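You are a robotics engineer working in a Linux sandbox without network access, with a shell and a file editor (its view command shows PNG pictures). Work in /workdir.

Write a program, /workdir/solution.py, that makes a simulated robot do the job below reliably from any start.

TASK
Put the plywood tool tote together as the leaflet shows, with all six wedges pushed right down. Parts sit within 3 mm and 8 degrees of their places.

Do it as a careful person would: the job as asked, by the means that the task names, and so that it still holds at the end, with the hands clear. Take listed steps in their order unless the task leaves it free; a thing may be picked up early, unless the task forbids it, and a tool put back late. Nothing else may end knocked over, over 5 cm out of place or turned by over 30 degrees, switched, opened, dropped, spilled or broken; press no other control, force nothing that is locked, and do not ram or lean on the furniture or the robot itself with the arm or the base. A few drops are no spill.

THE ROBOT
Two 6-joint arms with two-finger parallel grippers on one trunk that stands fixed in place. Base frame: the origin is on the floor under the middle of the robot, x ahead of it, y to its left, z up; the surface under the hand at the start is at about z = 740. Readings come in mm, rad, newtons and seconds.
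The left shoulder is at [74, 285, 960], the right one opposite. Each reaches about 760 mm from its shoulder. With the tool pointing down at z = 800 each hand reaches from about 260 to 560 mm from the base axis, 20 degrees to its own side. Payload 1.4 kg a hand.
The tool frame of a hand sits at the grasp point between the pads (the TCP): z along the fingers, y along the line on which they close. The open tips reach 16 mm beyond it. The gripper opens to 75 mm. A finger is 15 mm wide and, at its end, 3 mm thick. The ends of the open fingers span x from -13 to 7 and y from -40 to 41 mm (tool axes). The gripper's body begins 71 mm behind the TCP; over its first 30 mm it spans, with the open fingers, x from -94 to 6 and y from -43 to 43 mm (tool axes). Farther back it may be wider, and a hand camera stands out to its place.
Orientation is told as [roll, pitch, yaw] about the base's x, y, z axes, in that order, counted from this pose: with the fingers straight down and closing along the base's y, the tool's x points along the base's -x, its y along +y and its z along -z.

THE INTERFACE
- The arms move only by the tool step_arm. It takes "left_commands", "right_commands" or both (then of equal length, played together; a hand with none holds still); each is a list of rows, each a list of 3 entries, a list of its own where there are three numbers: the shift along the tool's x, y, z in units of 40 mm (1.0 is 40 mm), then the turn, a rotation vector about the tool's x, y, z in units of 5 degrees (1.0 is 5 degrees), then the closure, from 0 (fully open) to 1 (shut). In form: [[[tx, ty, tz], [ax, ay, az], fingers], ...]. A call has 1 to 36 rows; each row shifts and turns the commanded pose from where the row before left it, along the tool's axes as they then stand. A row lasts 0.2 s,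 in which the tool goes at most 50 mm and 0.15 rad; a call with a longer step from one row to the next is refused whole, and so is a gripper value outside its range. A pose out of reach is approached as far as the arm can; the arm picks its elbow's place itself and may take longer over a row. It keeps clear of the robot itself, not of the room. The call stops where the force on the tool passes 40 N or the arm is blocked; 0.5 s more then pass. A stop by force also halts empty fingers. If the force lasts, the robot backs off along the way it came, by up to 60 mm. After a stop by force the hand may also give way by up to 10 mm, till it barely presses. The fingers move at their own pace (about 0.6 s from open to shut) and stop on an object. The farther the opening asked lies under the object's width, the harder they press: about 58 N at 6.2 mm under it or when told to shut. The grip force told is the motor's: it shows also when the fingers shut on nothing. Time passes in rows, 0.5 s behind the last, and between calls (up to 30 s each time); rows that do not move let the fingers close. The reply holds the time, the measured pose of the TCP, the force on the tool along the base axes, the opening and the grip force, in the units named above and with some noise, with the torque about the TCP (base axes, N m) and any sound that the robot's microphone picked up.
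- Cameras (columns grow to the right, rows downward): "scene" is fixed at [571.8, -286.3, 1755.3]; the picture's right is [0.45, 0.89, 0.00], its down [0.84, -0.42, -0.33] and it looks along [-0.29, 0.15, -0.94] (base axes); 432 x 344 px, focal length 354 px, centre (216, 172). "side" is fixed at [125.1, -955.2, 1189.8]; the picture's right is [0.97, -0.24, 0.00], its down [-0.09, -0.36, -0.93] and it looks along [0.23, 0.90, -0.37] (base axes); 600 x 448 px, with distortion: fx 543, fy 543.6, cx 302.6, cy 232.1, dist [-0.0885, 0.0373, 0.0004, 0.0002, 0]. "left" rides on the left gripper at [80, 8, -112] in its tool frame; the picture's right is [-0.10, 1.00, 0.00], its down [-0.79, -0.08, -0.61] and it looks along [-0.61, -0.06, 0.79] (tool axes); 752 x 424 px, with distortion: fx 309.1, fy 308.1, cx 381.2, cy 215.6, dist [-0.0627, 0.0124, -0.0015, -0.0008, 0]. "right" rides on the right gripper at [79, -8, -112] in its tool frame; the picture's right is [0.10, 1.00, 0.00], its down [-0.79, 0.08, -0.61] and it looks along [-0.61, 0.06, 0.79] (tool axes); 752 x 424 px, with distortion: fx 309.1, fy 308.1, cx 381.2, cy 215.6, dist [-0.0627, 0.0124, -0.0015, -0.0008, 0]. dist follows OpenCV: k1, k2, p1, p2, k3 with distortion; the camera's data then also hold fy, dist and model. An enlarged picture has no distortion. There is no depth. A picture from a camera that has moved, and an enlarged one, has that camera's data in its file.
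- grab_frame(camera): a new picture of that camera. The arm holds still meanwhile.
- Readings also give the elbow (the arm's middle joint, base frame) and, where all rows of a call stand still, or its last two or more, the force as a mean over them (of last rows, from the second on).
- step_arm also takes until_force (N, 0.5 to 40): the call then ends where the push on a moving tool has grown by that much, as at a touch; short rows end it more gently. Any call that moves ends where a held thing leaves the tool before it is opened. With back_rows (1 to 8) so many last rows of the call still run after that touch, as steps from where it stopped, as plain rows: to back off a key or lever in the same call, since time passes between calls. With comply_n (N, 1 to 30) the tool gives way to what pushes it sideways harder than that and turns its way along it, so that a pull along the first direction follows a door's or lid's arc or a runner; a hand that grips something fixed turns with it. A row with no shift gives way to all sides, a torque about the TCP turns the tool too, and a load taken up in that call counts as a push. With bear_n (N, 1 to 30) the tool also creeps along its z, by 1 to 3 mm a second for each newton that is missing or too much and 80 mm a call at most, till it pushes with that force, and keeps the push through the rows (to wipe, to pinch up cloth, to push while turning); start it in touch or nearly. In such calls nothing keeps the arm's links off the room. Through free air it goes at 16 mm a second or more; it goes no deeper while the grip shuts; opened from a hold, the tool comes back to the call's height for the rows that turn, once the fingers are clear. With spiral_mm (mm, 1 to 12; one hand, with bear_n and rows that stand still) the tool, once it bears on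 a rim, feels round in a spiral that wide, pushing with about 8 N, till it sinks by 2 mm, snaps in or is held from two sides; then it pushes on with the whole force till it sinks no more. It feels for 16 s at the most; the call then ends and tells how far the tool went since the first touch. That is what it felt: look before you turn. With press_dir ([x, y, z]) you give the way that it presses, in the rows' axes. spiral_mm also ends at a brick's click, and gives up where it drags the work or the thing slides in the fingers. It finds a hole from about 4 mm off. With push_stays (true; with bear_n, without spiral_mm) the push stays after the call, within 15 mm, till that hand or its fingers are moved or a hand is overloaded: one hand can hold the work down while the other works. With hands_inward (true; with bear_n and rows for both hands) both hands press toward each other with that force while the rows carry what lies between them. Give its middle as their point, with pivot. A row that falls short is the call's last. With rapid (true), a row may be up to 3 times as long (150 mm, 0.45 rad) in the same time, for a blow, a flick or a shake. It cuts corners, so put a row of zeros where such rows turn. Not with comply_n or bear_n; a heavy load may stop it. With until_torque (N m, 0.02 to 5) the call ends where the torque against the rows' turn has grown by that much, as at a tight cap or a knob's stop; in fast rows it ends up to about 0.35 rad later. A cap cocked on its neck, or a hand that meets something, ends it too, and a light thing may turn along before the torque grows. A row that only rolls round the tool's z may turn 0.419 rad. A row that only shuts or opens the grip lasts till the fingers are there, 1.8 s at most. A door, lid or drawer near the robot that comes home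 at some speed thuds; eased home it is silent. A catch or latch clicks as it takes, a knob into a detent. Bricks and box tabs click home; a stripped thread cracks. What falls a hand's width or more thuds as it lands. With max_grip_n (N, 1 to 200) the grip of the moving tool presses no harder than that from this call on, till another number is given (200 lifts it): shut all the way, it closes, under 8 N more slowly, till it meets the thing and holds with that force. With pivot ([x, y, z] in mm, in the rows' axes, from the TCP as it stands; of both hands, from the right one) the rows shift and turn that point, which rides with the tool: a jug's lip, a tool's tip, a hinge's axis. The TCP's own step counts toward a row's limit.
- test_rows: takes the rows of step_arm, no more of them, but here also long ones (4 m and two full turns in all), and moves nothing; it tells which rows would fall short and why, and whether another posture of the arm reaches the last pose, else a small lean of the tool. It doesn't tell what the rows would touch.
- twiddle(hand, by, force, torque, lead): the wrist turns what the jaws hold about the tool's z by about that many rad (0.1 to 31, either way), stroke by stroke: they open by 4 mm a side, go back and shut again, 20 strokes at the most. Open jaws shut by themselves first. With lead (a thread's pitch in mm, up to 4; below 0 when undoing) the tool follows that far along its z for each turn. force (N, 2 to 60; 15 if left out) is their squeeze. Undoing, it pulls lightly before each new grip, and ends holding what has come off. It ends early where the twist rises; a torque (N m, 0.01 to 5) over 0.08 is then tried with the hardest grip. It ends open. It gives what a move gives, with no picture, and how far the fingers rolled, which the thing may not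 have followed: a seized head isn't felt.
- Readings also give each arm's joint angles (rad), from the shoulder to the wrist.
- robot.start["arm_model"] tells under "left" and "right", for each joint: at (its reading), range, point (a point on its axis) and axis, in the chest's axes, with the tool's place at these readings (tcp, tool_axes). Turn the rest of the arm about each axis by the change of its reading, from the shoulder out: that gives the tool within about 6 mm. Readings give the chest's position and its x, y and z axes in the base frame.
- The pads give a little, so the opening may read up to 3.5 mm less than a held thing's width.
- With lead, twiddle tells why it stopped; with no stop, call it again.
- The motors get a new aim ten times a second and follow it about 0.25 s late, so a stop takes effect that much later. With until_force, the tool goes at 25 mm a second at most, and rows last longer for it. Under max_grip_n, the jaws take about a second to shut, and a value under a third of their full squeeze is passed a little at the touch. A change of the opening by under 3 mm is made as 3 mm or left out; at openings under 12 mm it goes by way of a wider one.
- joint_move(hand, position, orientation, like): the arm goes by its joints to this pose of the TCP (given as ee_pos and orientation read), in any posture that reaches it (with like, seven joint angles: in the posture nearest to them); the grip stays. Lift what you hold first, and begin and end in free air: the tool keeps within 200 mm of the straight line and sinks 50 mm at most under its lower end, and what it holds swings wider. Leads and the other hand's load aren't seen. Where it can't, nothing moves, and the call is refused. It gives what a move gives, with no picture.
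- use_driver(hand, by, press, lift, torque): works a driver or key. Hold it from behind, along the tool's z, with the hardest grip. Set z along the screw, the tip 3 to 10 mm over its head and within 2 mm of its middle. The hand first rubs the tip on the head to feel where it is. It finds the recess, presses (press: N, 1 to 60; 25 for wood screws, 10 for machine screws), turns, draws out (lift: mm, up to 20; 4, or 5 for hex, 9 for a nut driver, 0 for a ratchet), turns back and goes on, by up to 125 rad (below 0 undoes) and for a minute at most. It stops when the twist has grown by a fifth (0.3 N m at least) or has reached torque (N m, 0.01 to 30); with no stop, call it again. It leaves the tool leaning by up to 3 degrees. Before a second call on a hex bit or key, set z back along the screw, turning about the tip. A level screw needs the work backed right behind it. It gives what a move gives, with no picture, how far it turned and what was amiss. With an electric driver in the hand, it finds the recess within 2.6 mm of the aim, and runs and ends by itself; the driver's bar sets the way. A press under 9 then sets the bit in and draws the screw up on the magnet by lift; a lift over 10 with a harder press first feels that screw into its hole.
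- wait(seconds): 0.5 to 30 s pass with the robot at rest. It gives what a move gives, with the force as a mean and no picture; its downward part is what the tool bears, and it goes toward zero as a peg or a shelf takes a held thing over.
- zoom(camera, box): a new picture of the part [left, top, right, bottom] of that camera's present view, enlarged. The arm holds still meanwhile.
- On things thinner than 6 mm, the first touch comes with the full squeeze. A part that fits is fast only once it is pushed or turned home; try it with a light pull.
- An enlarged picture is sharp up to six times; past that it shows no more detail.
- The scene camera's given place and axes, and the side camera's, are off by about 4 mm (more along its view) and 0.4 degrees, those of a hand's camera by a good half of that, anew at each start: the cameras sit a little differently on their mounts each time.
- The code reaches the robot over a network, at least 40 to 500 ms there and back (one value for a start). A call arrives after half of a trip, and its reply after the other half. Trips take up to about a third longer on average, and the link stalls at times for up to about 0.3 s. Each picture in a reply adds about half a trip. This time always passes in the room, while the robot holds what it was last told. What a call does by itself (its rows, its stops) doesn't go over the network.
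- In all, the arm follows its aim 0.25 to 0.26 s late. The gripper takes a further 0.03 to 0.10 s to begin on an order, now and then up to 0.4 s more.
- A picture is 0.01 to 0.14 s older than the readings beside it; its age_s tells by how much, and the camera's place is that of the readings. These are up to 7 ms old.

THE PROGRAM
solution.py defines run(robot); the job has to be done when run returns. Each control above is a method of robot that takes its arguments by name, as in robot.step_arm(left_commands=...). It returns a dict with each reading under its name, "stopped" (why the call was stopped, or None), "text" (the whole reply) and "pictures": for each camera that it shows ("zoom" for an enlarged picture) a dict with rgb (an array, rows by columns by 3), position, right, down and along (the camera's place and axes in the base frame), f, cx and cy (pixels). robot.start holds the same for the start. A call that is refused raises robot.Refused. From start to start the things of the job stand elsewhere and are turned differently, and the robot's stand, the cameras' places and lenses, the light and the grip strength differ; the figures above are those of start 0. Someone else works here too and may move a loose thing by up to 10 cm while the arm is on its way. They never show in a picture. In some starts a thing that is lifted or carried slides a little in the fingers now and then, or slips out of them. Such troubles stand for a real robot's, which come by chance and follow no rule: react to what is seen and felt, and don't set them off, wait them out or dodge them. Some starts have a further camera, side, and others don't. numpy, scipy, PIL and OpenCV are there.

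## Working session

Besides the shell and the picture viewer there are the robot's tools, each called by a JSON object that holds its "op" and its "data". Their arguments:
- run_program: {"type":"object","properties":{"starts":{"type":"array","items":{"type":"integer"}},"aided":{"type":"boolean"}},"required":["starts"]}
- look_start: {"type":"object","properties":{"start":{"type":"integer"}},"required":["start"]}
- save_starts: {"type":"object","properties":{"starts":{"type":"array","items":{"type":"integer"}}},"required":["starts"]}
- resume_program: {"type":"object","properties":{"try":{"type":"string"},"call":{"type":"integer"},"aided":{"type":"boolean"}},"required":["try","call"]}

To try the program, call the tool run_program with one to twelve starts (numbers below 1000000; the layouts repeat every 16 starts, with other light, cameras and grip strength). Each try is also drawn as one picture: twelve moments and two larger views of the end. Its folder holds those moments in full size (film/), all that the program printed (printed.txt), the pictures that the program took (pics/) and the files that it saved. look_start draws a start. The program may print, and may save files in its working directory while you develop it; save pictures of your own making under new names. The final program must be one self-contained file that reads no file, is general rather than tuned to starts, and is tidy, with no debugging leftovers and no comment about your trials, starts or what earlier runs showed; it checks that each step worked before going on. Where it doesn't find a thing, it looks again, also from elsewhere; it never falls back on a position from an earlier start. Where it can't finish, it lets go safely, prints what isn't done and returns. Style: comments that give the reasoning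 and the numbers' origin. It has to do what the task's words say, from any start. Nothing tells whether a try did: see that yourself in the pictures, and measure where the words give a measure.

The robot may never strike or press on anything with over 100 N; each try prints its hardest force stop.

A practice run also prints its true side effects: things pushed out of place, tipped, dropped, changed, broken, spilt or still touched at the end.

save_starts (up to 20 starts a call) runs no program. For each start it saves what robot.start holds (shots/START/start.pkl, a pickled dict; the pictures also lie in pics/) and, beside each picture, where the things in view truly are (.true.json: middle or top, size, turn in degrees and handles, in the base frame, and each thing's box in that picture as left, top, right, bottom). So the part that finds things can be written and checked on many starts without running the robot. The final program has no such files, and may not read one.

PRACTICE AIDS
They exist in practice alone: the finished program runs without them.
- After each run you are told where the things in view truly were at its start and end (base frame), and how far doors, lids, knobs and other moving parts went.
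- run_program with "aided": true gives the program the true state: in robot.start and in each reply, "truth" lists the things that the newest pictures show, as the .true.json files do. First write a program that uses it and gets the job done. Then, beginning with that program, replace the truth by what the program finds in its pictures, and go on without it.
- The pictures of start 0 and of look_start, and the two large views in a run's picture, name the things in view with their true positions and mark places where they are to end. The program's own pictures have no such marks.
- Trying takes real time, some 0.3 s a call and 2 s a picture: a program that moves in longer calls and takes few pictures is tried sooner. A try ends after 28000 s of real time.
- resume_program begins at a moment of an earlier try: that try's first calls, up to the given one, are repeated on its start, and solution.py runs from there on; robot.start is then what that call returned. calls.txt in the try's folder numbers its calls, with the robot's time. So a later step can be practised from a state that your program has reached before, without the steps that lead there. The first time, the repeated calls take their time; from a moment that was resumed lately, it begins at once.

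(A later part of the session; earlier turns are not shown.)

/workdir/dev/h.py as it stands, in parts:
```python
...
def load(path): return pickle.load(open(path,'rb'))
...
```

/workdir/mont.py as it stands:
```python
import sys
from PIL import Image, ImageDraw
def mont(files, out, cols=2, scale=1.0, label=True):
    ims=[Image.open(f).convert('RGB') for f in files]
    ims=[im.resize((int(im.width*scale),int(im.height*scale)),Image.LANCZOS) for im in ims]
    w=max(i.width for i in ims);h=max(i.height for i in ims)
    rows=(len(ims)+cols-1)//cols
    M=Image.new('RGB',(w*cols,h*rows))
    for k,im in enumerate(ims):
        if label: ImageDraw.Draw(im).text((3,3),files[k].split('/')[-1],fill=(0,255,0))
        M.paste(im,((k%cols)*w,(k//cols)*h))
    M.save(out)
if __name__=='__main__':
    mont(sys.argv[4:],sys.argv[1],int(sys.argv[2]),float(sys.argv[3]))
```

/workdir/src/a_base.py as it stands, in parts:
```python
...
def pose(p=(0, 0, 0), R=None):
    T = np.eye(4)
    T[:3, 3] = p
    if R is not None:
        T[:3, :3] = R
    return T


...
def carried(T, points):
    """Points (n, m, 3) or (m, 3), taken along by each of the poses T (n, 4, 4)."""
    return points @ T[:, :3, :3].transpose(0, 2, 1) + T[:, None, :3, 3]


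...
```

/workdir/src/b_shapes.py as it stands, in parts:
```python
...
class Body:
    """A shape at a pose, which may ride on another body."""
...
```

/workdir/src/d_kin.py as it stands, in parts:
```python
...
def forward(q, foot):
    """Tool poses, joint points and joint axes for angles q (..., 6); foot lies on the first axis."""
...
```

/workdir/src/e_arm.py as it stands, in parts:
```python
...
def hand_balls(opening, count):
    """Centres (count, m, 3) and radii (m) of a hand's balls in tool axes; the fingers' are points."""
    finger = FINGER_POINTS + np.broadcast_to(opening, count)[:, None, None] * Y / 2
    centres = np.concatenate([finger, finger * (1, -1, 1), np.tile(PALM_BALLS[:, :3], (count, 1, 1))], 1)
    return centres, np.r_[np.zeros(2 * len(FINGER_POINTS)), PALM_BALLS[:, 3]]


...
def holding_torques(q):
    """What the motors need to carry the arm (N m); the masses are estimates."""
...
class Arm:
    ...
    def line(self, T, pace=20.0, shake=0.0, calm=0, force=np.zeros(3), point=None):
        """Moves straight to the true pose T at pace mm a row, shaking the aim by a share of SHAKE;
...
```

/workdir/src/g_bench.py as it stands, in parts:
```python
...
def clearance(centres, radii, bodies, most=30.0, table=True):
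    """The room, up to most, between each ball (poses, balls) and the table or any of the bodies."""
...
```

View /workdir/tmp/a.png

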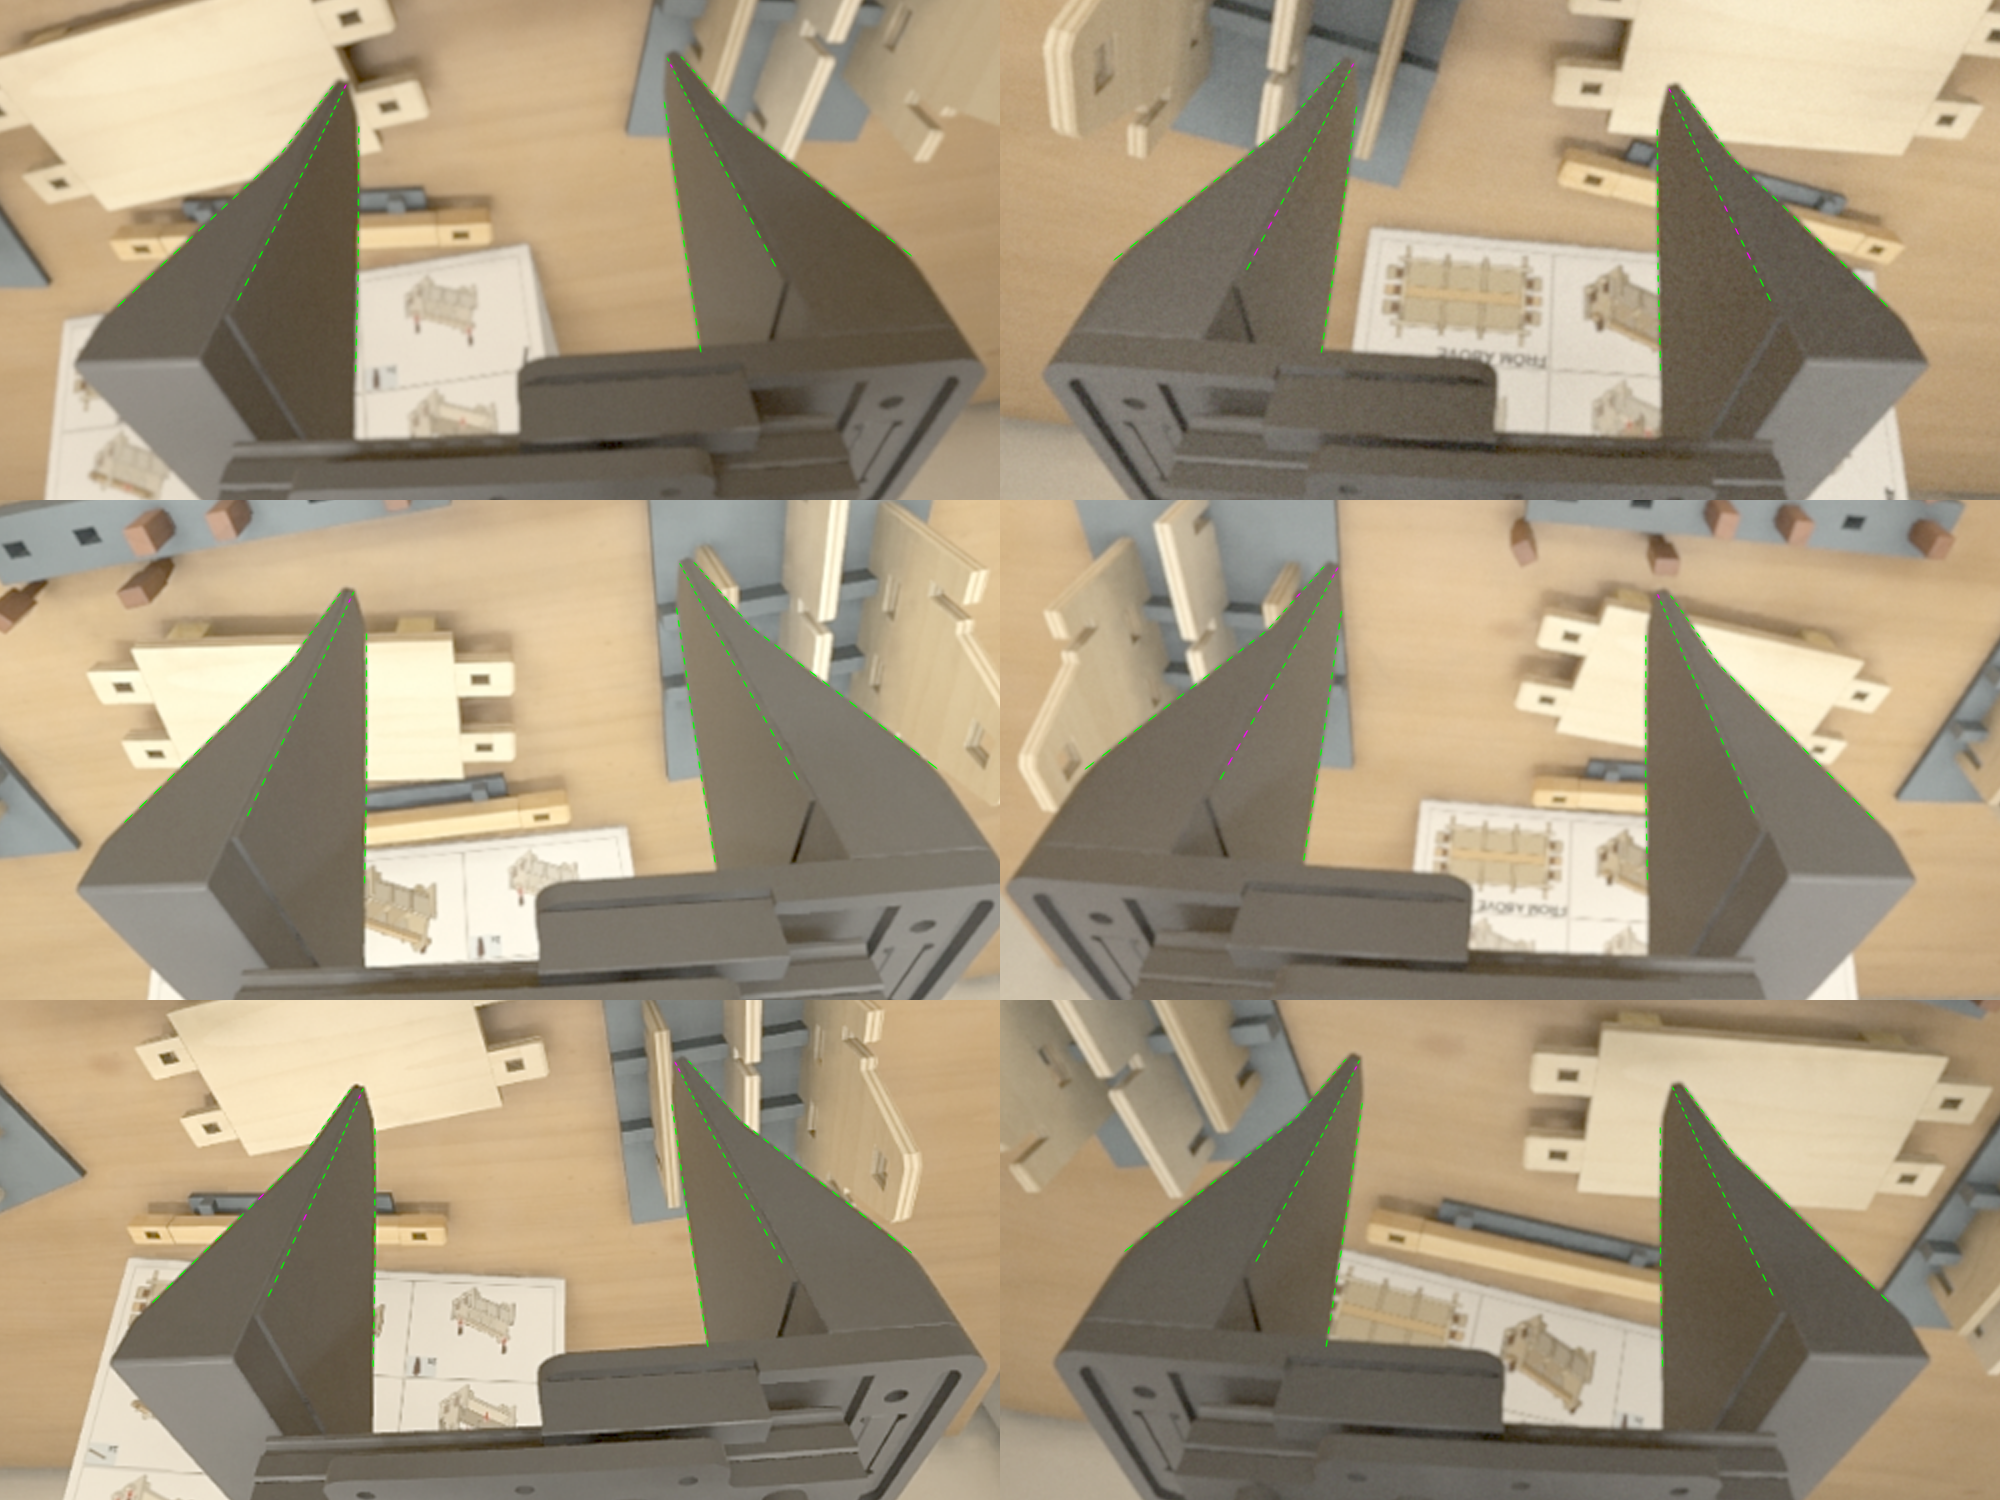

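```bash
cd /workdir/dev; cat plot.py; cat > sc.py <<'EOF'
import cv2,numpy as np
def scatter(x,y,c=None,xr=None,yr=None,title='',size=(260,220)):
    x,y=np.asarray(x,float),np.asarray(y,float);W,H=size
    im=np.full((H,W,3),255,np.uint8)
    xr=xr or (x.min()-1e-6,x.max()+1e-6);yr=yr or (y.min(),y.max())
    f=lambda a,b:(int((a-xr[0])/(xr[1]-xr[0])*(W-10)+5),int((yr[1]-b)/(yr[1]-yr[0])*(H-10)+5))
    for g in np.arange(np.ceil(yr[0]*2),yr[1]*2+.1)/2: cv2.line(im,f(xr[0],g),f(xr[1],g),(225,225,225) if g else (120,120,120),1)
    if xr[0]<0<xr[1]: cv2.line(im,f(0,yr[0]),f(0,yr[1]),(120,120,120),1)
    c=np.zeros(len(x)) if c is None else np.clip(c,-1,1)
    for a,b,k in zip(x,y,c): cv2.circle(im,f(a,b),2,(int(255*max(-k,0)),int(160*(1-abs(k))),int(255*max(k,0))),-1)
    cv2.putText(im,f'{title} x{xr[0]:.1f}..{xr[1]:.1f}',(5,14),0,.4,(0,0,0));cv2.rectangle(im,(0,0),(W-1,H-1),(0,0,0))
    return im
def grid(rows,out='/workdir/tmp/a.png'): cv2.imwrite(out,np.vstack([np.hstack(r) for r in rows]))
EOF
cat > t21.py <<'EOF'
"""joint friction statistics"""
from h import *
from sc import *
M=[m for m in load('/workdir/tmp/moves.pkl') if not m['stopped'] and len(m['path'])>3 and np.isfinite(m['path']).all()]
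for m in M:
    p=m['path'];d2=p[2:]-2*p[1:-1]+p[:-2]
    m['shake']=np.abs(d2[:,1]).max()>2.5*DEG and (np.sign(d2[1:,1])!=np.sign(d2[:-1,1])).mean()>.7
    m['calm']=len(p)>7 and m['shake'] and abs(d2[-4,1])<3.3*DEG and abs(d2[-6,1])>4.3*DEG
    m['tau']=holding_torques(m['q1']);m['lag']=(p[-1]-m['q1'])/DEG;m['dir']=(p[-1]-m['q0'])/DEG;m['last']=(p[-1]-p[-3])/DEG
R=[[],[],[]]
for j in range(5):
    A=[m for m in M if not m['shake'] and abs(m['last'][j])>.8 and abs(m['dir'][j])>3]
    t=j if j in(1,2,3) else 1
    R[0].append(scatter([m['tau'][t] for m in A],[m['lag'][j] for m in A],[np.sign(m['last'][j]) for m in A],yr=(-2,2),title=f'plain j{j}'))
    A=[m for m in M if m['calm']]
    R[1].append(scatter([m['tau'][t] for m in A],[m['lag'][j] for m in A],[m['dir'][j] for m in A],yr=(-2,2),title='calm'))
    R[2].append(scatter([np.clip(m['dir'][j],-3,3) for m in A],[m['lag'][j] for m in A],[(abs(m['tau'][1])-7)/2 for m in A],yr=(-2,2),title='dir'))
grid(R)
print(len(M),sum(m['shake'] for m in M),sum(m['calm'] for m in M))
EOF
python t21.py
```

```text
import numpy as np,cv2
def plot(curves,w=480,h=300,title=''):
    im=np.full((h,w,3),255,np.uint8);X=np.concatenate([c[0] for c in curves]);Y=np.concatenate([c[1] for c in curves])
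    x0,x1,y0,y1=X.min(),X.max()+1e-9,Y.min(),Y.max()+1e-9
    f=lambda x,y:np.c_[40+(np.array(x)-x0)/(x1-x0)*(w-50),h-20-(np.array(y)-y0)/(y1-y0)*(h-40)].astype(np.int32)
    for v in np.linspace(y0,y1,5): p=f([x0,x1],[v,v]);cv2.line(im,tuple(p[0]),tuple(p[1]),(220,220,220));cv2.putText(im,f'{v:.2f}',(0,int(p[0,1])),0,.35,(0,0,0))
    for v in np.linspace(x0,x1,5): p=f([v,v],[y0,y1]);cv2.line(im,tuple(p[0]),tuple(p[1]),(220,220,220));cv2.putText(im,f'{v:.2f}',(int(p[0,0])-12,h-5),0,.35,(0,0,0))
    for c,col in zip(curves,[(0,0,0),(220,0,0),(0,0,255),(0,150,0),(200,0,200),(0,170,170)]):
        P=f(*c);cv2.polylines(im,[P],False,col,1,cv2.LINE_AA)
        for p in P: cv2.circle(im,tuple(p),2,col,-1)
    cv2.putText(im,title,(50,12),0,.45,(0,0,0));return im
1484 1051 2
```

View /workdir/tmp/a.png

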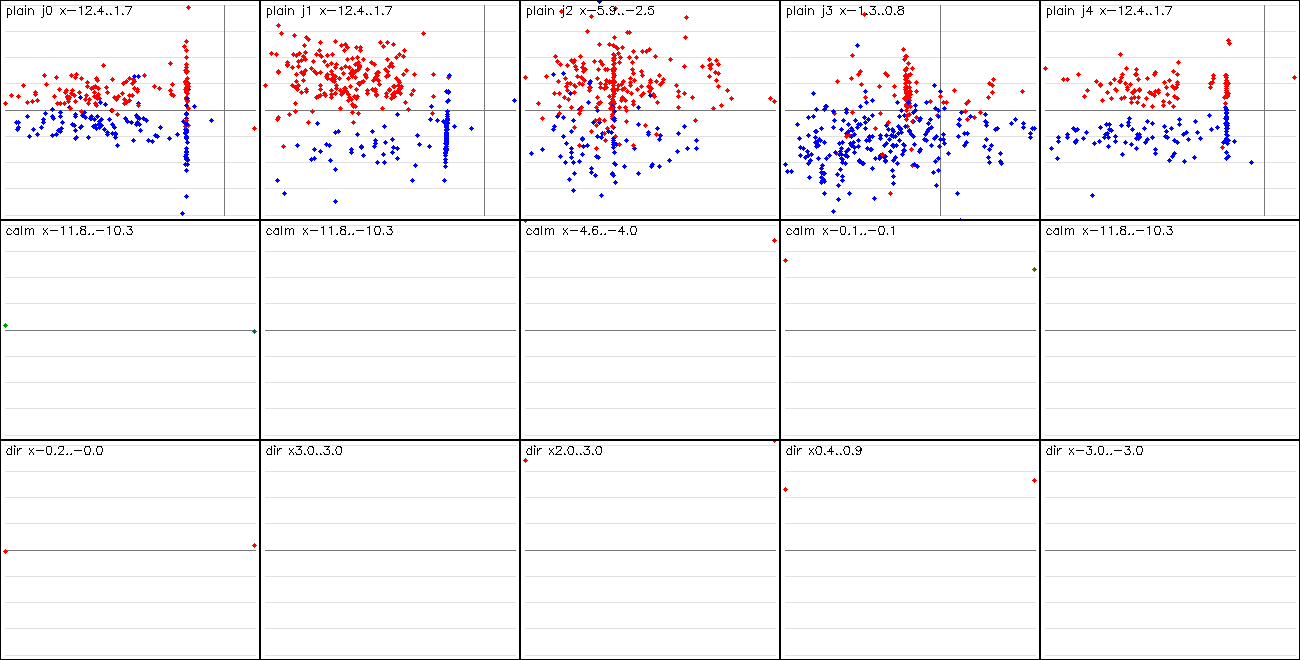

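```bash
cd /workdir/dev; sed -i "s/and abs(d2\[-4,1\])<3.3\*DEG and abs(d2\[-6,1\])>4.3\*DEG/and abs(abs(d2[-2,1])-2.16*DEG)<.1*DEG and abs(abs(d2[-4,1])-4.08*DEG)<.15*DEG/; s/^grid(R)/grid(R[1:])/" t21.py; python t21.py
```

```text
1484 1051 534
```

View /workdir/tmp/a.png

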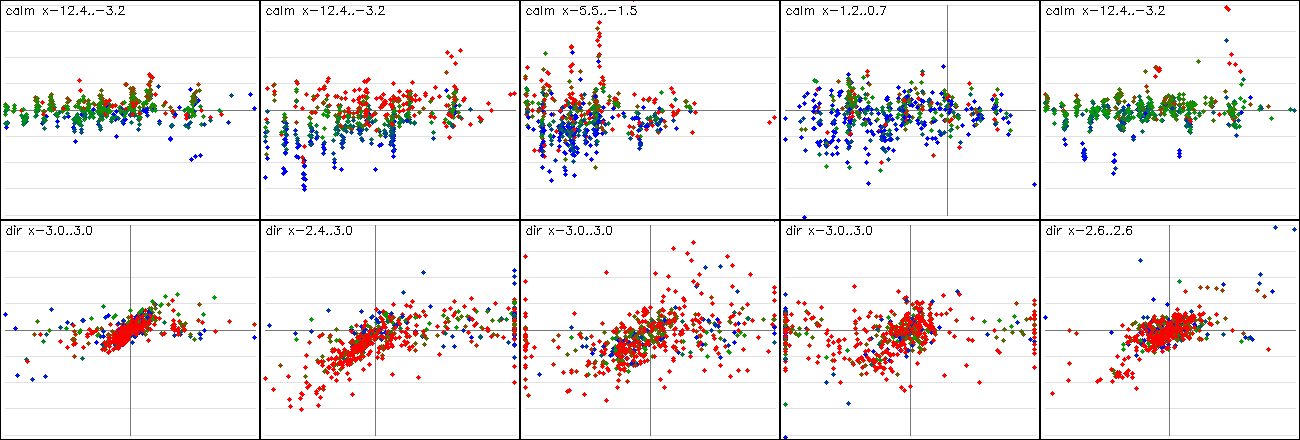

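```bash
cd /workdir/runs/027_start7; ls o067* o0757* o0782* o0698*; python ../../mont.py ../../tmp/a.png 1 0.9 o0673_*.jpg o0757_*.jpg o0782_*.jpg
```

```text
o0670_6.jpg
o0673_7.jpg
o0676_8.jpg
o0698_4.jpg
o0757_6.jpg
o0782_5.jpg
```

View /workdir/tmp/a.png

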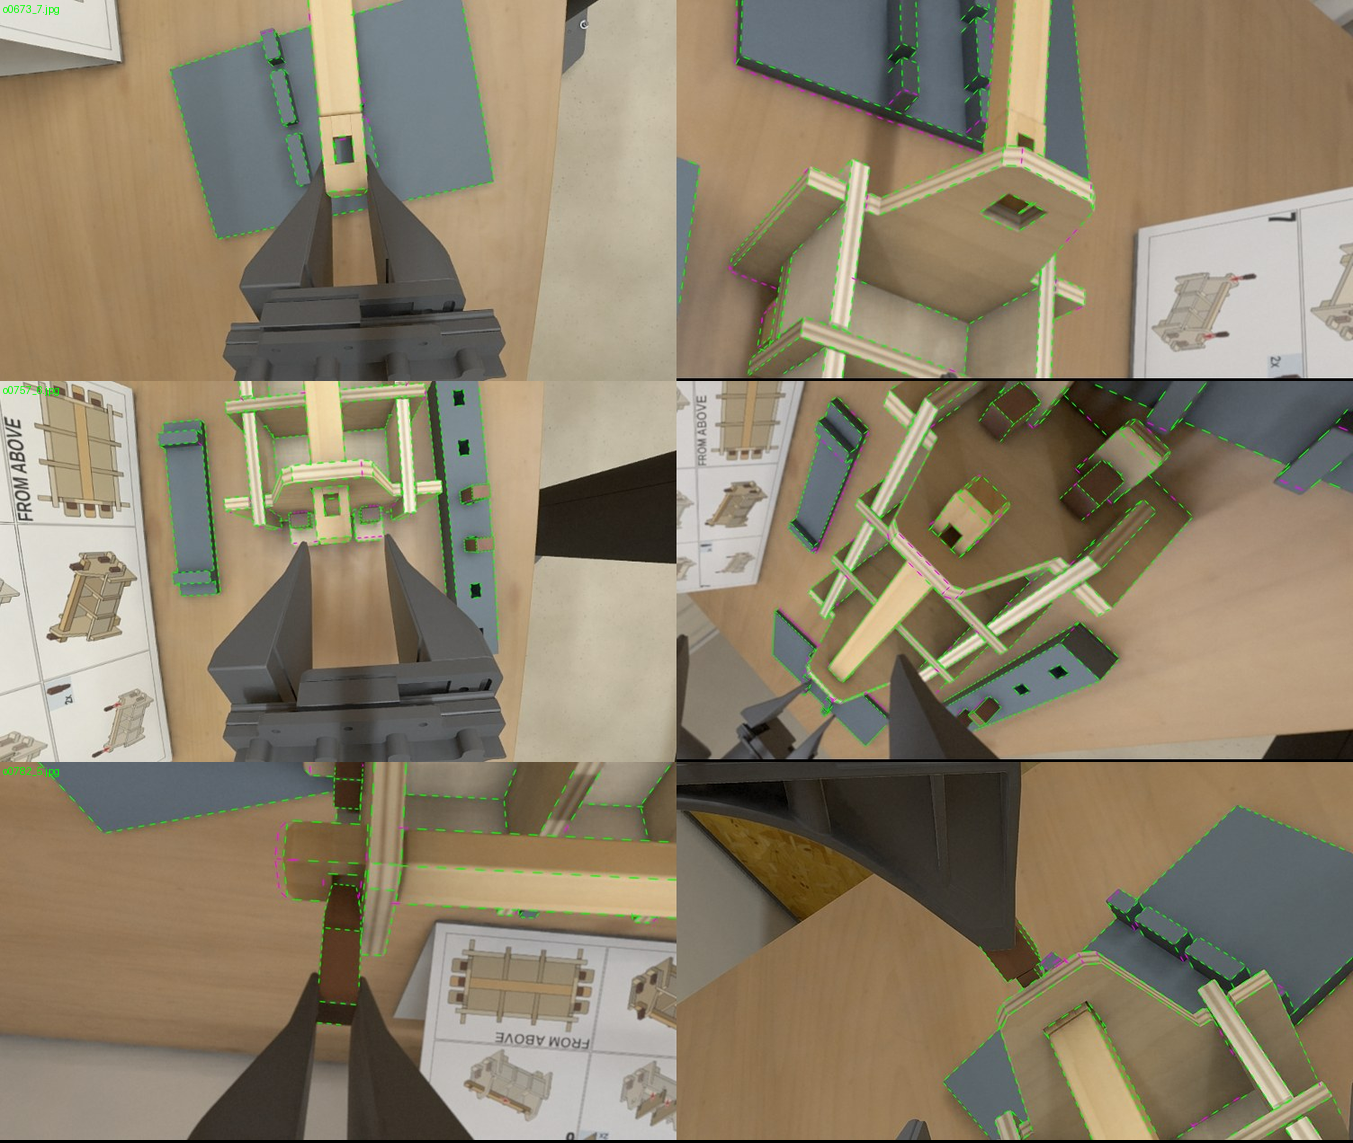

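```bash
cd /workdir/runs/027_start7; grep -h -A12 '"handle bar"' ../../shots/7/pics/*scene.true.json | tr -d ' \n' | cut -c1-400; python - <<'EOF'
import cv2,numpy as np
a=cv2.imread('o0673_7.jpg');b=cv2.imread('o0757_6.jpg');c=cv2.imread('o0782_5.jpg')
f=lambda im,x,y,w,h:cv2.resize(im[y:y+h,x:x+w],(440,440),interpolation=cv2.INTER_CUBIC)
cv2.imwrite('/workdir/tmp/a.jpg',np.vstack([np.hstack([f(a,320,110,130,130),f(a,1050,110,160,160),f(c,290,40,150,150)]),np.hstack([f(b,320,90,110,110),f(b,1010,80,130,130),f(c,1100,190,170,170)])]))
EOF
```

```text
{"time_s":0.0,"things":[{"name":"totefloor","centre":[515.0,58.0,758.0],"size":[276.0,120.0,36.0],"yaw":93.0,"tilt":0,"foot_top_z":[740.0,776.0],"box":[142,127,230,186]},{"name":"handlebar","centre":[665.0,26.0,767.0],"size":[276.0,20.0,16.0],"yaw":-86.0,"tilt":0,"foot_top_z":[759.0,775.0],"box":[140,92,218,132]},{"name":"toteend","centre":[492.0,438.0,824.0],"size":[160.0,9.0,150.0],"yaw":13.0,"t
```

View /workdir/tmp/a.jpg

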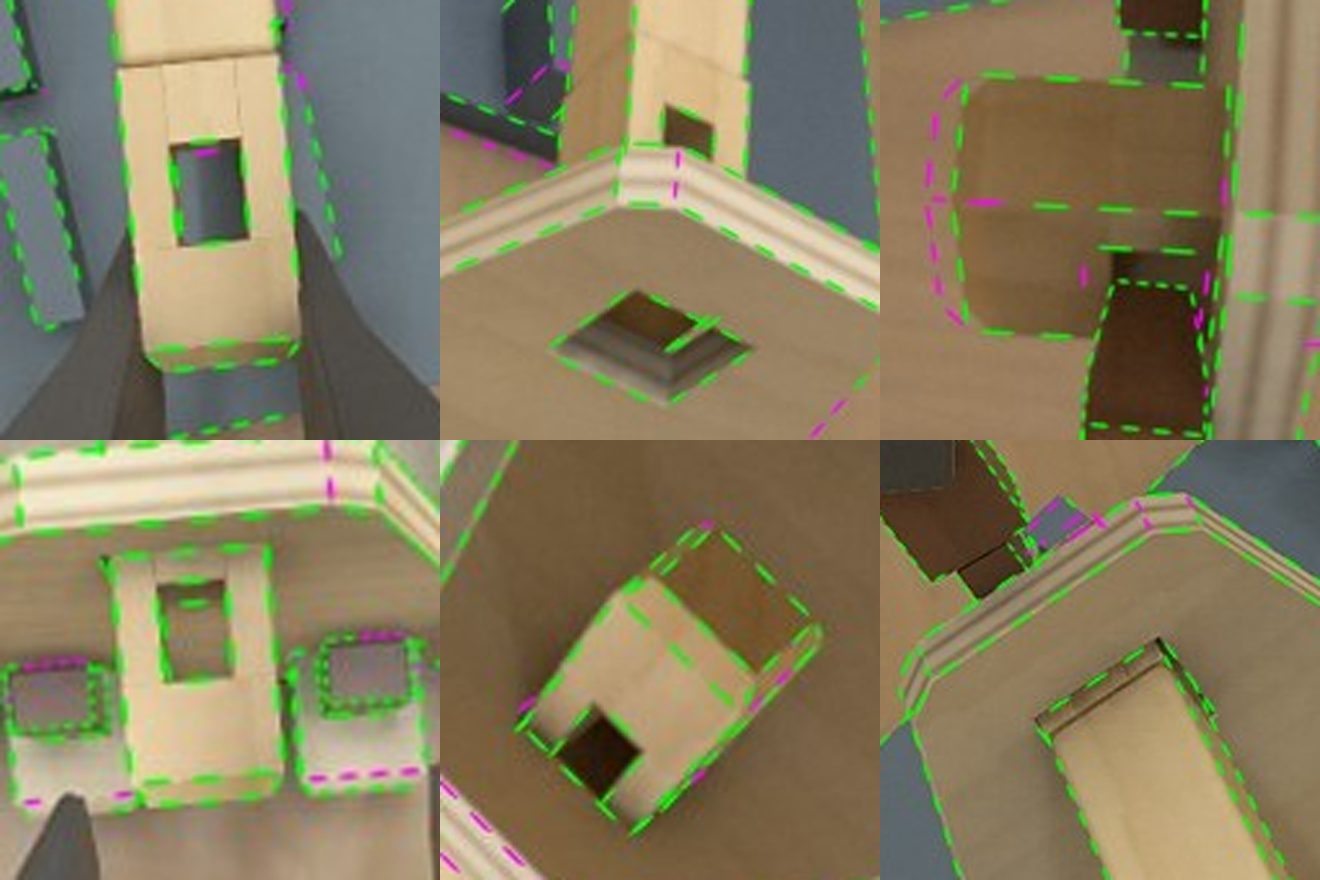

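```bash
cd /workdir; ./lg 027_start2 534 | cut -c1-150 | head -24; awk '/^\[ 316/,/^\[ 338/' runs/027_start0/log.txt | cut -c1-200 | head -40; cd runs/027_start0; ls o032* o033*
```

```text
[ 534 936.6] left at [ 0.2 -0.3] [[-1.2, -0.8, 0.0], [-1.2, -0.8, 0.0]] [ 0.2 -0.3 -0. ] (154, 0.89)
[ 534 936.6] CHECKPOINT 534 cpu 122
[ 534 936.6] ===== bar [ 0. 0. 126.] part [645. 67. 767.] left 2.8 left 0 ask 0.0 lean 21 w 23.96540223590223
[ 542 955.9] take miss 1.48 [ 0.23 2.23 0.31 0.01 -0.06 0.15]
[ 545 961.5] take miss 0.54 [ 1.01 0.12 -0.7 0.28 0.27 0.1 ]
[ 546 963.4] gap 19.5
[ 548 965.7] in hand [ 1. -2.5 -0.5 -17.7 -2. -3.3] (39, 1.0)
[ 548 965.7] CHECKPOINT 548 cpu 123
[ 548 965.7] TROUBLE the bar can't be put anywhere
[ 548 965.7] CHECKPOINT 548 cpu 123
[ 556 978.1] CHECKPOINT 556 cpu 124
[ 556 978.1] TROUBLE the bar can't be put anywhere
[ 556 978.1] CHECKPOINT 556 cpu 124
[ 563 983.5] CHECKPOINT 563 cpu 125
[ 563 983.5] TROUBLE the bar can't be put anywhere
[ 563 983.5] CHECKPOINT 563 cpu 125
[ 570 989.0] CHECKPOINT 570 cpu 125
[ 570 989.0] TROUBLE the bar can't be put anywhere
[ 570 989.0] CHECKPOINT 570 cpu 125
[ 316  500.0]   fit 0316_1 rl 0.2s  | flo150/91 wed36/100
[ 316  500.0]    left at [-0.7] [[0.2, -0.5, 0.0]] [0.6 0.2 0.1] (36, 1.0)
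[ 316  500.0] CHECKPOINT 316 cpu 90
[ 316  500.0] ===== wedge [116.  30.  36.] part [218.  -6. 769.] left 4.7 left 6.0 ask 1.7 lean 50 w 16.0
[ 319  512.9]   fit 0319_2 ll 0.3s block:[-0.4,-1.6,0.0][0.0,0.0,0.3] wedge:[-0.6,-1.4,-0.4][-0.3,1.1,-2.1] | flo141/74 wed106/97
[ 321  516.0]   fit 0321_3 l 0.1s wedge:[0.6,0.3,-0.1][-0.1,-0.2,1.1] | flo39/85 wed45/96
[ 322  519.1] TROUBLE the hand has met something
[ 322  519.1] CHECKPOINT 322 cpu 98
[ 327  531.3]   fit 0327_4 s 0.3s block:[-0.2,-6.8,0.0][0.0,0.0,-0.1] holde:[0.2,1.1,0.0][0.0,0.0,-0.2] holde:[-0.7,0.7,0.0][0.0,0.0,-0.4] wedge:[-1.6,0.5,-0.3][0.0,0.0,0.2] | flo203/91
[ 328  531.3]   fit 0328_5 s 0.1s  | flo51/92 blo157/96 wed57/58
[ 329  531.3]   fit 0329_6 s 0.1s  | flo122/93 res92/98
[ 330  531.3]   fit 0330_7 s 0.1s holde:[1.0,-0.3,0.0][0.0,0.0,0.2] | flo31/81 hol275/96
[ 331  531.3]   fit 0331_8 s 0.1s floor:[-0.8,-1.2,0.0][0.0,0.0,0.2] end:[-0.6,-0.9,0.0][-0.1,-0.0,0.3] wedge:[-0.4,-1.2,0.0][0.0,0.0,0.2] | flo110/88 hol262/95
[ 331  531.3] CHECKPOINT 331 cpu 99
[ 331  531.3] ===== wedge [-116.   30.   36.] part [ 217. -200.  768.] right 7.4 left 13.4 ask 3.1 lean 35 w 16.0
[ 334  549.3]   fit 0334_9 rr 0.2s rest:[-1.4,0.2,0.0][0.0,0.0,0.4] right:[-0.0,-0.1,-1.3][-0.0,0.4,-0.1] | flo114/89 wed94/100
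[ 336  552.4]   fit 0336_0 r 0.0s  | wed59/100
[ 337  555.6] TROUBLE the hand has met something
[ 337  555.6] CHECKPOINT 337 cpu 108
[ 341  564.6]   fit 0341_1 s 0.1s rest:[1.2,-0.1,0.0][0.0,0.0,-0.2] | flo203/91 hol17/59
[ 342  564.6]   fit 0342_2 s 0.1s  | flo51/92 blo156/96
[ 343  564.6]   fit 0343_3 s 0.1s  | flo122/92 res92/99
[ 344  564.6]   fit 0344_4 s 0.0s  | flo30/73 hol275/96
[ 345  564.6]   fit 0345_5 s 0.1s floor:[-0.9,-1.2,0.0][0.0,0.0,0.2] end:[-0.8,-1.0,0.0][-0.1,-0.0,0.2] wedge:[-0.6,-1.2,0.0][0.0,0.0,0.2] | flo110/89 hol262/94
[ 345  564.6] CHECKPOINT 345 cpu 109
[ 345  564.6] ===== wedge [116.  30.  36.] part [218. -14. 769.] left 4.1 left 5.2 ask 1.5 lean 50 w 16.0
[ 348  580.6]   fit 0348_6 ll 0.2s block:[-0.2,-1.2,0.0][0.0,0.0,-0.1] end:[1.2,-0.2,0.0][0.1,0.0,-0.0] wedge:[1.7,-0.6,0.3][0.0,0.0,-0.3] wedge:[0.3,-1.7,0.1][-0.1,0.1,-0.6] | flo125/74 res25/56 hol8
[ 350  583.5]   fit 0350_7 l 0.1s  | flo46/89 wed47/98
[ 351  586.5] TROUBLE the hand has met something
[ 351  586.5] CHECKPOINT 351 cpu 117
[ 355  594.9]   fit 0355_8 s 0.1s block:[0.2,-6.2,0.0][0.0,0.0,0.0] end:[0.0,1.1,0.0][-0.1,-0.0,0.5] wedge:[-1.1,0.7,-0.3][0.0,0.0,0.3] | flo203/91
[ 356  594.9]   fit 0356_9 s 0.1s  | flo47/100 blo157/97
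[ 357  594.9]   fit 0357_0 s 0.1s  | flo122/93 res92/99
[ 358  594.9]   fit 0358_1 s 0.0s  | flo31/81 hol275/96
[ 359  594.9]   fit 0359_2 s 0.1s floor:[-1.0,-1.3,0.0][0.0,0.0,0.2] end:[-0.8,-1.1,0.0][-0.1,-0.0,0.2] wedge:[-0.6,-1.2,0.0][0.0,0.0,0.2] | flo110/90 hol262/94
[ 359  594.9] CHECKPOINT 359 cpu 118
[ 359  594.9] ===== wedge [116.  30.  36.] part [218. -22. 769.] left 4.1 left 5.2 ask 1.5 lean 50 w 16.0
[ 362  611.4]   fit 0362_3 ll 0.3s block:[-0.3,-1.1,0.0][0.0,0.0,-0.1] holde:[-0.9,-0.4,0.0][0.0,0.0,0.7] end:[1.3,0.2,0.0][0.1,0.0,-0.0] wedge:[1.8,-0.3,0.3][0.0,0.0,-0.4] wedge:[0.0,-1.4,0.0][-0.2,0
[ 364  614.4]   fit 0364_4 l 0.1s  | flo46/89 wed47/94
[ 365  617.3] TROUBLE the hand has met something
o0321_3.jpg
o0327_4.jpg
o0328_5.jpg
o0329_6.jpg
o0330_7.jpg
o0331_8.jpg
o0334_9.jpg
o0336_0.jpg
```

```bash
cd /workdir/runs/027_start0; python ../../mont.py ../../tmp/a.png 1 0.8 o0319_2.jpg o0334_9.jpg; cd ../../dev; python - <<'EOF'
from h import *
for m in load('/workdir/tmp/moves.pkl'):
    if m['run']=='027_start0' and (316<m['n']<324 or 331<m['n']<339):
        T=forward(m['q1'],m['foot'])[0];A=forward(m['path'][-1],m['foot'])[0]
        print(m['n'],m['side'],len(m['path'])-1,'q',(m['q1']/DEG).round(0),'lag',((m['path'][-1]-m['q1'])/DEG).round(1),(A-T)[:3,3].round(1),m['F'],T[:3,3].round())
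EOF
```

```text
317 left 13 q [-45.   1. 154. -17. -34.  30.] lag [-0.6 -1.3  3.5 -2.7  0.3 -1.6] [-11.3   6.9  -4.6] [0.5, -0.6, -0.5] [222.  32. 836.]
320 left 7 q [-48.  11. 151. -25. -34.  28.] lag [-0.9  0.2  2.8 -3.2  0.1 -1.7] [-12.    5.4  -6.8] [-0.2, 0.9, 0.1] [223.   7. 816.]
322 left 10 q [-50.  13. 151. -31. -33.  25.] lag [-0.9  1.1  3.1 -2.   0.7 -1.3] [-15.8  12.7 -15.8] [0.7, 1.8, 5.1] [226. -10. 817.]
323 left 7 q [-44.   2. 153. -17. -37.  32.] lag [ 0.  -0.8  2.9 -1.4 -0.5 -1.1] [-11.7   8.8  -6.5] [1.0, -1.1, -0.9] [225.  29. 836.]
332 right 32 q [ 60.  31. 110.  65. -18. -20.] lag [ 0.8  2.6  3.1 -1.   1.1  0.6] [-15.7 -14.6 -14.9] [-0.4, 0.1, 0.4] [ 226. -141.  847.]
335 right 8 q [ 59.  32. 116.  56. -18. -22.] lag [ 0.5  2.2  2.7 -0.5  0.5  1. ] [-14.2 -16.7  -9.9] [0.0, -0.4, 0.1] [ 224. -158.  817.]
337 right 11 q [ 58.  34. 119.  53. -19. -23.] lag [ 0.5  2.2  2.7 -1.4  0.9  1.1] [-14.6 -14.6 -11.9] [-0.5, -1.1, 2.1] [ 225. -170.  805.]
338 right 5 q [ 60.  31. 111.  63. -18. -21.] lag [0.9 1.8 2.  0.4 0.8 1.4] [-14.1 -11.5  -7.5] [-0.8, -2.0, -0.2] [ 224. -145.  840.]
```

View /workdir/tmp/a.png

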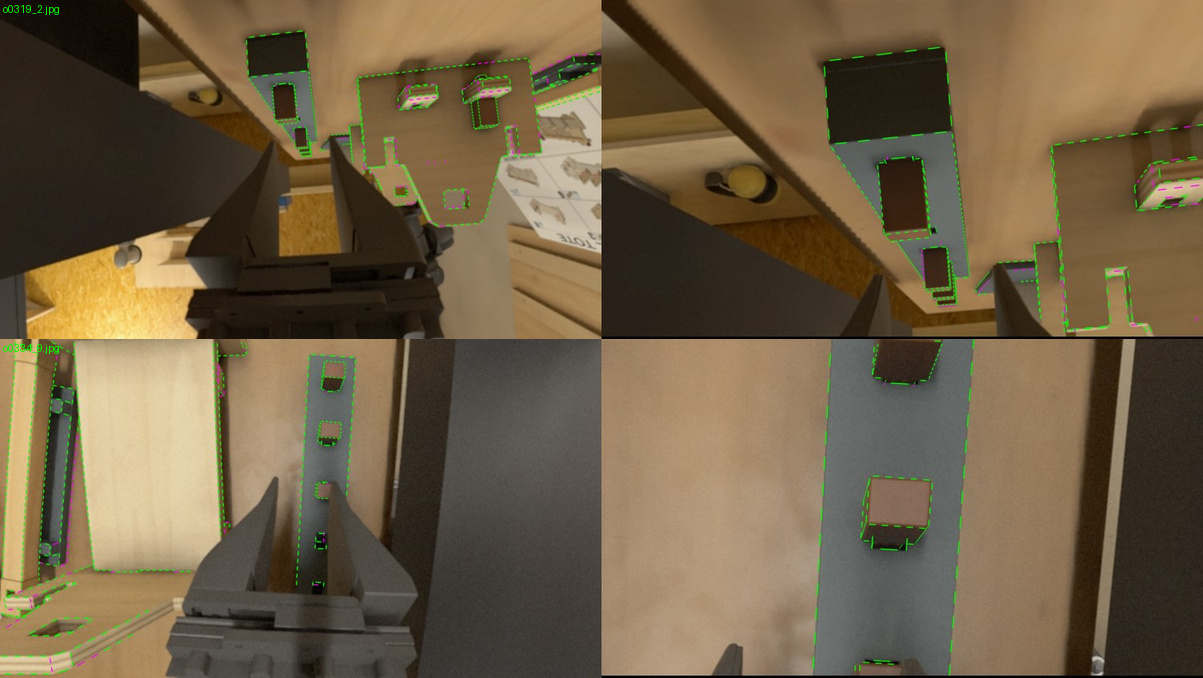

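```bash
cd /workdir/dev; cat > t22.py <<'EOF'
from h import *
rows=[]
for m in load('/workdir/tmp/moves.pkl'):
    if m['stopped'] or not np.isfinite(m['path']).all(): continue
    foot=m['foot'];trunk=Body('',TRUNK,pose((0,0,foot[2])))
    r=[]
    for q in (m['path'][-1],m['q1']):
        T=forward(q[None],foot)[0];c,rad=hand_balls(m['gap'],1);c=carried(T,c)
        room=clearance(c,rad,[trunk],80,False)[0];r.append((room.min().round(1),room.argmin()-len(rad)))
    d=(forward(m['path'][-1],foot)[0]-forward(m['q1'],foot)[0])[:3,3]
    if r[0][0]<45: rows.append((r,m['run'],m['n'],m['side'],d.round(0),round(m['gap']),c[0,room.argmin()].round()))
rows.sort(key=lambda r:r[0][0][0])
for r in rows[:60:1]: print(*r)
print(len(PALM_BALLS))
EOF
python t22.py | sed 's/np.float64//g;s/np.int64//g'; grep -h "^ *\(317\|332\|322\)" ../runs/027_start0/calls.txt | cut -c1-300; python - <<'EOF'
from h import *
for n,name,k,r in load('/workdir/runs/027_start0/calls.pkl'):
    if n in(317,332): print(r['text'][:700])
EOF
```

```text
[((-1.8), (-12)), ((10.1), (-12))] 027_start0 337 right [-15. -15. -12.] 32 [ 188. -125.  864.]
[((-0.5), (-16)), ((3.1), (-16))] 027_start0 121 left [ -4.   7. -10.] 15 [181.  23. 852.]
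[((-0.4), (-17)), ((11.3), (-17))] 027_start0 335 right [-14. -17. -10.] 32 [ 189. -100.  869.]
[((0.1), (-16)), ((0.5), (-16))] 027_start0 244 left [-1.  0. -1.] 32 [179. -40. 859.]
[((0.1), (-16)), ((0.6), (-16))] 027_start0 246 left [-1.  0. -1.] 15 [179. -40. 859.]
[((0.8), (-27)), ((2.6), (-27))] 027_start0 286 right [-1. -1. -2.] 32 [180.  19. 866.]
[((0.8), (-27)), ((2.6), (-27))] 027_start0 288 right [-2. -1. -2.] 15 [180.  19. 866.]
[((1.5), (-16)), ((15.9), (-16))] 027_start0 322 left [-16.  13. -16.] 32 [194.  50. 865.]
[((1.9), (-37)), ((0.5), (-37))] 027_start3 280 left [ 1.  1. -0.] 15 [178. 327. 848.]
[((2.5), (-16)), ((3.3), (-16))] 027_start0 119 left [-1. -1. -2.] 15 [181.  20. 852.]
[((2.6), (-16)), ((14.7), (-16))] 027_start0 365 left [-13.  10. -13.] 32 [193.  37. 863.]
[((2.6), (-37)), ((1.0), (-37))] 027_start3 277 left [ 1.  0. -0.] 32 [179. 329. 815.]
[((2.6), (-37)), ((1.6), (-37))] 027_start3 279 left [ 1.  1. -1.] 15 [180. 329. 815.]
[((2.7), (-16)), ((2.9), (-16))] 027_start0 123 left [-0. -1. -1.] 15 [181.  23. 852.]
[((2.7), (-16)), ((3.1), (-16))] 027_start0 124 left [-0. -1. -1.] 32 [181.  23. 852.]
[((2.7), (-16)), ((14.4), (-16))] 027_start0 351 left [-12.   9. -12.] 32 [192.  45. 862.]
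[((2.9), (-27)), ((4.8), (-27))] 027_start0 150 right [-1.  1. -4.] 15 [182.  70. 868.]
[((3.0), (-27)), ((15.0), (-27))] 027_start0 338 right [-14. -11.  -8.] 32 [193. -59. 875.]
[((3.2), (-16)), ((14.5), (-16))] 027_start0 320 left [-12.   5.  -7.] 32 [192.  66. 866.]
[((3.4), (-274)), ((4.3), (-274))] 027_start0 133 right [-1. -0. -0.] 32 [169. -62. 839.]
[((3.5), (-27)), ((19.0), (-27))] 027_start0 332 right [-16. -15. -15.] 32 [195. -55. 882.]
[((3.5), (-16)), ((12.2), (-16))] 027_start0 349 left [-9.  5. -6.] 32 [190.  58. 866.]
[((3.9), (-16)), ((4.9), (-16))] 027_start0 125 left [-1.  2.  0.] 32 [183.  44. 865.]
[((4.0), (-16)), ((13.1), (-16))] 027_start0 363 left [-10.   6.  -7.] 32 [191.  50. 866.]
[((4.3), (-16)), ((4.9), (-16))] 027_start0 242 left [-0. -1. -0.] 32 [180. -28. 868.]
[((4.4), (-32)), ((5.1), (-27))] 027_start0 152 right [-1.  1.  0.] 15 [182.  69. 868.]
[((4.4), (-32)), ((5.0), (-27))] 027_start0 153 right [-1.  1.  0.] 32 [182.  69. 868.]
[((4.6), (-37)), ((3.3), (-37))] 027_start3 275 left [ 1.  1. -1.] 32 [181. 338. 832.]
[((5.6), (-12)), ((6.6), (-12))] 027_start0 135 right [-1.  1. -1.] 15 [185. -62. 866.]
[((6.4), (-274)), ((7.2), (-274))] 027_start0 131 right [-1.  1. -0.] 32 [172. -62. 856.]
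[((7.0), (-194)), ((8.5), (-194))] 027_start0 56 right [-2. -0. -1.] 28 [173.  21. 793.]
[((7.2), (-298)), ((8.9), (-298))] 027_start0 284 right [-2. -1. -1.] 32 [174. -39. 858.]
[((7.2), (-98)), ((17.9), (-70))] 027_start0 317 left [-11.   7.  -5.] 32 [183.  77. 864.]
[((7.3), (-16)), ((7.3), (-16))] 027_start0 116 left [-1. -1.  0.] 15 [183.  21. 870.]
[((7.3), (-16)), ((7.4), (-16))] 027_start0 117 left [-1. -1.  0.] 15 [182.  19. 870.]
[((7.7), (-37)), ((7.4), (-37))] 027_start0 148 right [0. 1. 0.] 15 [185. 101. 870.]
[((7.9), (-32)), ((9.0), (-37))] 027_start3 272 left [-1.  3. -1.] 32 [187. 354. 858.]
[((9.1), (-2)), ((8.5), (-2))] 027_start0 81 left [ 1.  0. -2.] 32 [ 192. -114.  862.]
[((9.1), (-12)), ((8.4), (-12))] 027_start3 524 right [ 1. -0.  0.] 32 [186.  82. 872.]
[((9.1), (-12)), ((8.6), (-12))] 027_start3 526 right [ 1. -0.  0.] 15 [187.  82. 871.]
[((9.4), (-388)), ((10.0), (-318))] 027_start0 136 right [-1. -0.  2.] 15 [175. -78. 851.]
[((9.5), (-70)), ((22.8), (-70))] 027_start0 346 left [-14.   7. -10.] 32 [188.  69. 867.]
[((9.6), (-17)), ((8.6), (-17))] 027_start3 160 right [1. 1. 1.] 32 [187. -21. 867.]
[((9.7), (-27)), ((12.4), (-27))] 027_start3 239 left [-3.  1. -3.] 32 [190. 289. 867.]
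[((10.2), (-12)), ((9.2), (-37))] 027_start3 242 left [ 1. -0. -0.] 32 [187. 298. 821.]
[((10.2), (-22)), ((9.4), (-37))] 027_start3 247 left [-0.  0. -0.] 15 [187. 287. 840.]
[((10.4), (-212)), ((12.4), (-212))] 027_start0 54 right [-2.  0. -1.] 28 [177.  21. 797.]
[((10.4), (-2)), ((10.2), (-2))] 027_start0 83 left [ 0.  0. -2.] 32 [ 193. -118.  849.]
[((10.4), (-2)), ((10.4), (-2))] 027_start0 85 left [ 0. -0. -2.] 15 [ 193. -118.  848.]
[((10.4), (-12)), ((9.4), (-12))] 027_start3 158 right [1. 1. 0.] 32 [187. -43. 866.]
[((10.5), (-204)), ((11.7), (-204))] 027_start0 58 right [-1. -0. -0.] 11 [177.  30. 786.]
[((10.5), (-122)), ((14.6), (-122))] 027_start0 239 left [-4.  2. -6.] 32 [179. -28. 865.]
[((10.5), (-12)), ((10.3), (-12))] 027_start3 244 left [ 0.  1. -1.] 32 [188. 220. 853.]
[((10.5), (-12)), ((9.8), (-12))] 027_start3 246 left [ 0.  1. -0.] 15 [188. 220. 853.]
[((10.7), (-17)), ((9.6), (-17))] 027_start3 162 right [ 1. -1.  1.] 32 [188. -20. 867.]
[((10.7), (-17)), ((9.9), (-17))] 027_start3 164 right [ 1. -1.  1.] 15 [188. -20. 867.]
[((10.9), (-70)), ((21.8), (-70))] 027_start0 352 left [-11.   8.  -6.] 32 [187.  68. 864.]
[((10.9), (-70)), ((25.4), (-70))] 027_start0 360 left [-15.   8. -11.] 32 [190.  62. 868.]
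[((11.0), (-70)), ((22.1), (-70))] 027_start0 323 left [-12.   9.  -6.] 32 [187.  76. 864.]
[((11.2), (-212)), ((11.3), (-212))] 027_start0 59 right [-0.  1.  3.] 11 [176.  31. 809.]
41
317 512.9 s step_arm
322 519.1 s step_arm
332 549.3 s step_arm
time: 512.9
left_ee_pos: [221.8, 31.7, 835.6]
left_orientation: [-0.054, -0.909, -1.51]
left_wrist_force: [0.5, -0.6, -0.5]
left_torque: [-0.02, -0.02, 0.0]
left_finger_gap: 31.6
left_gripper_force: 0.0
left_joint angles: [0.784, 0.017, 0.0, 2.688, -0.297, 0.972, -0.517]
left_elbow: [77.2, 283.0, 1224.0]
left hand out of reach, approached as far as the arm can: row 13 (row 13: the arm would meet the robot's body; short by 13.0 mm and 0.017 rad)
right_ee_pos: [384.8, -339.2, 845.2]
right_orientation: [-0.215, 0.195, -1.403]
right_wrist_force: [-1.1, -0.4, 0.5]
right_torque: [-0.03, -0.01, 0.01]
right_finger_gap: 74.9
right_gripper_force: 0.1
right_joint angles: [-0.279, 0.642, 0.0, 1.595, 1.1
time: 549.3
left_ee_pos: [28.9, 457.4, 1043.6]
left_orientation: [-0.024, -0.159, 1.818]
left_wrist_force: [1.4, -0.2, -0.8]
left_torque: [-0.02, -0.02, 0.05]
left_finger_gap: 31.6
left_gripper_force: 0.0
left_joint angles: [-1.794, -0.36, 0.0, 1.845, 1.497, 1.55, 0.024]
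left_elbow: [76.1, 229.0, 1207.0]
right_ee_pos: [225.7, -141.4, 846.6]
right_orientation: [-0.126, 0.522, 1.429]
right_wrist_force: [-0.4, 0.1, 0.4]
right_torque: [-0.05, -0.03, -0.02]
right_finger_gap: 31.9
right_gripper_force: 0.0
right_joint angles: [1.047, 0.538, 0.0, 1.923, 1.127, 1.876, -0.346]
right_elbow: [137.1, -166.1, 1187.0]
right hand out of reach, approached as far as the arm can: row 30 (row 30: the arm would 
```

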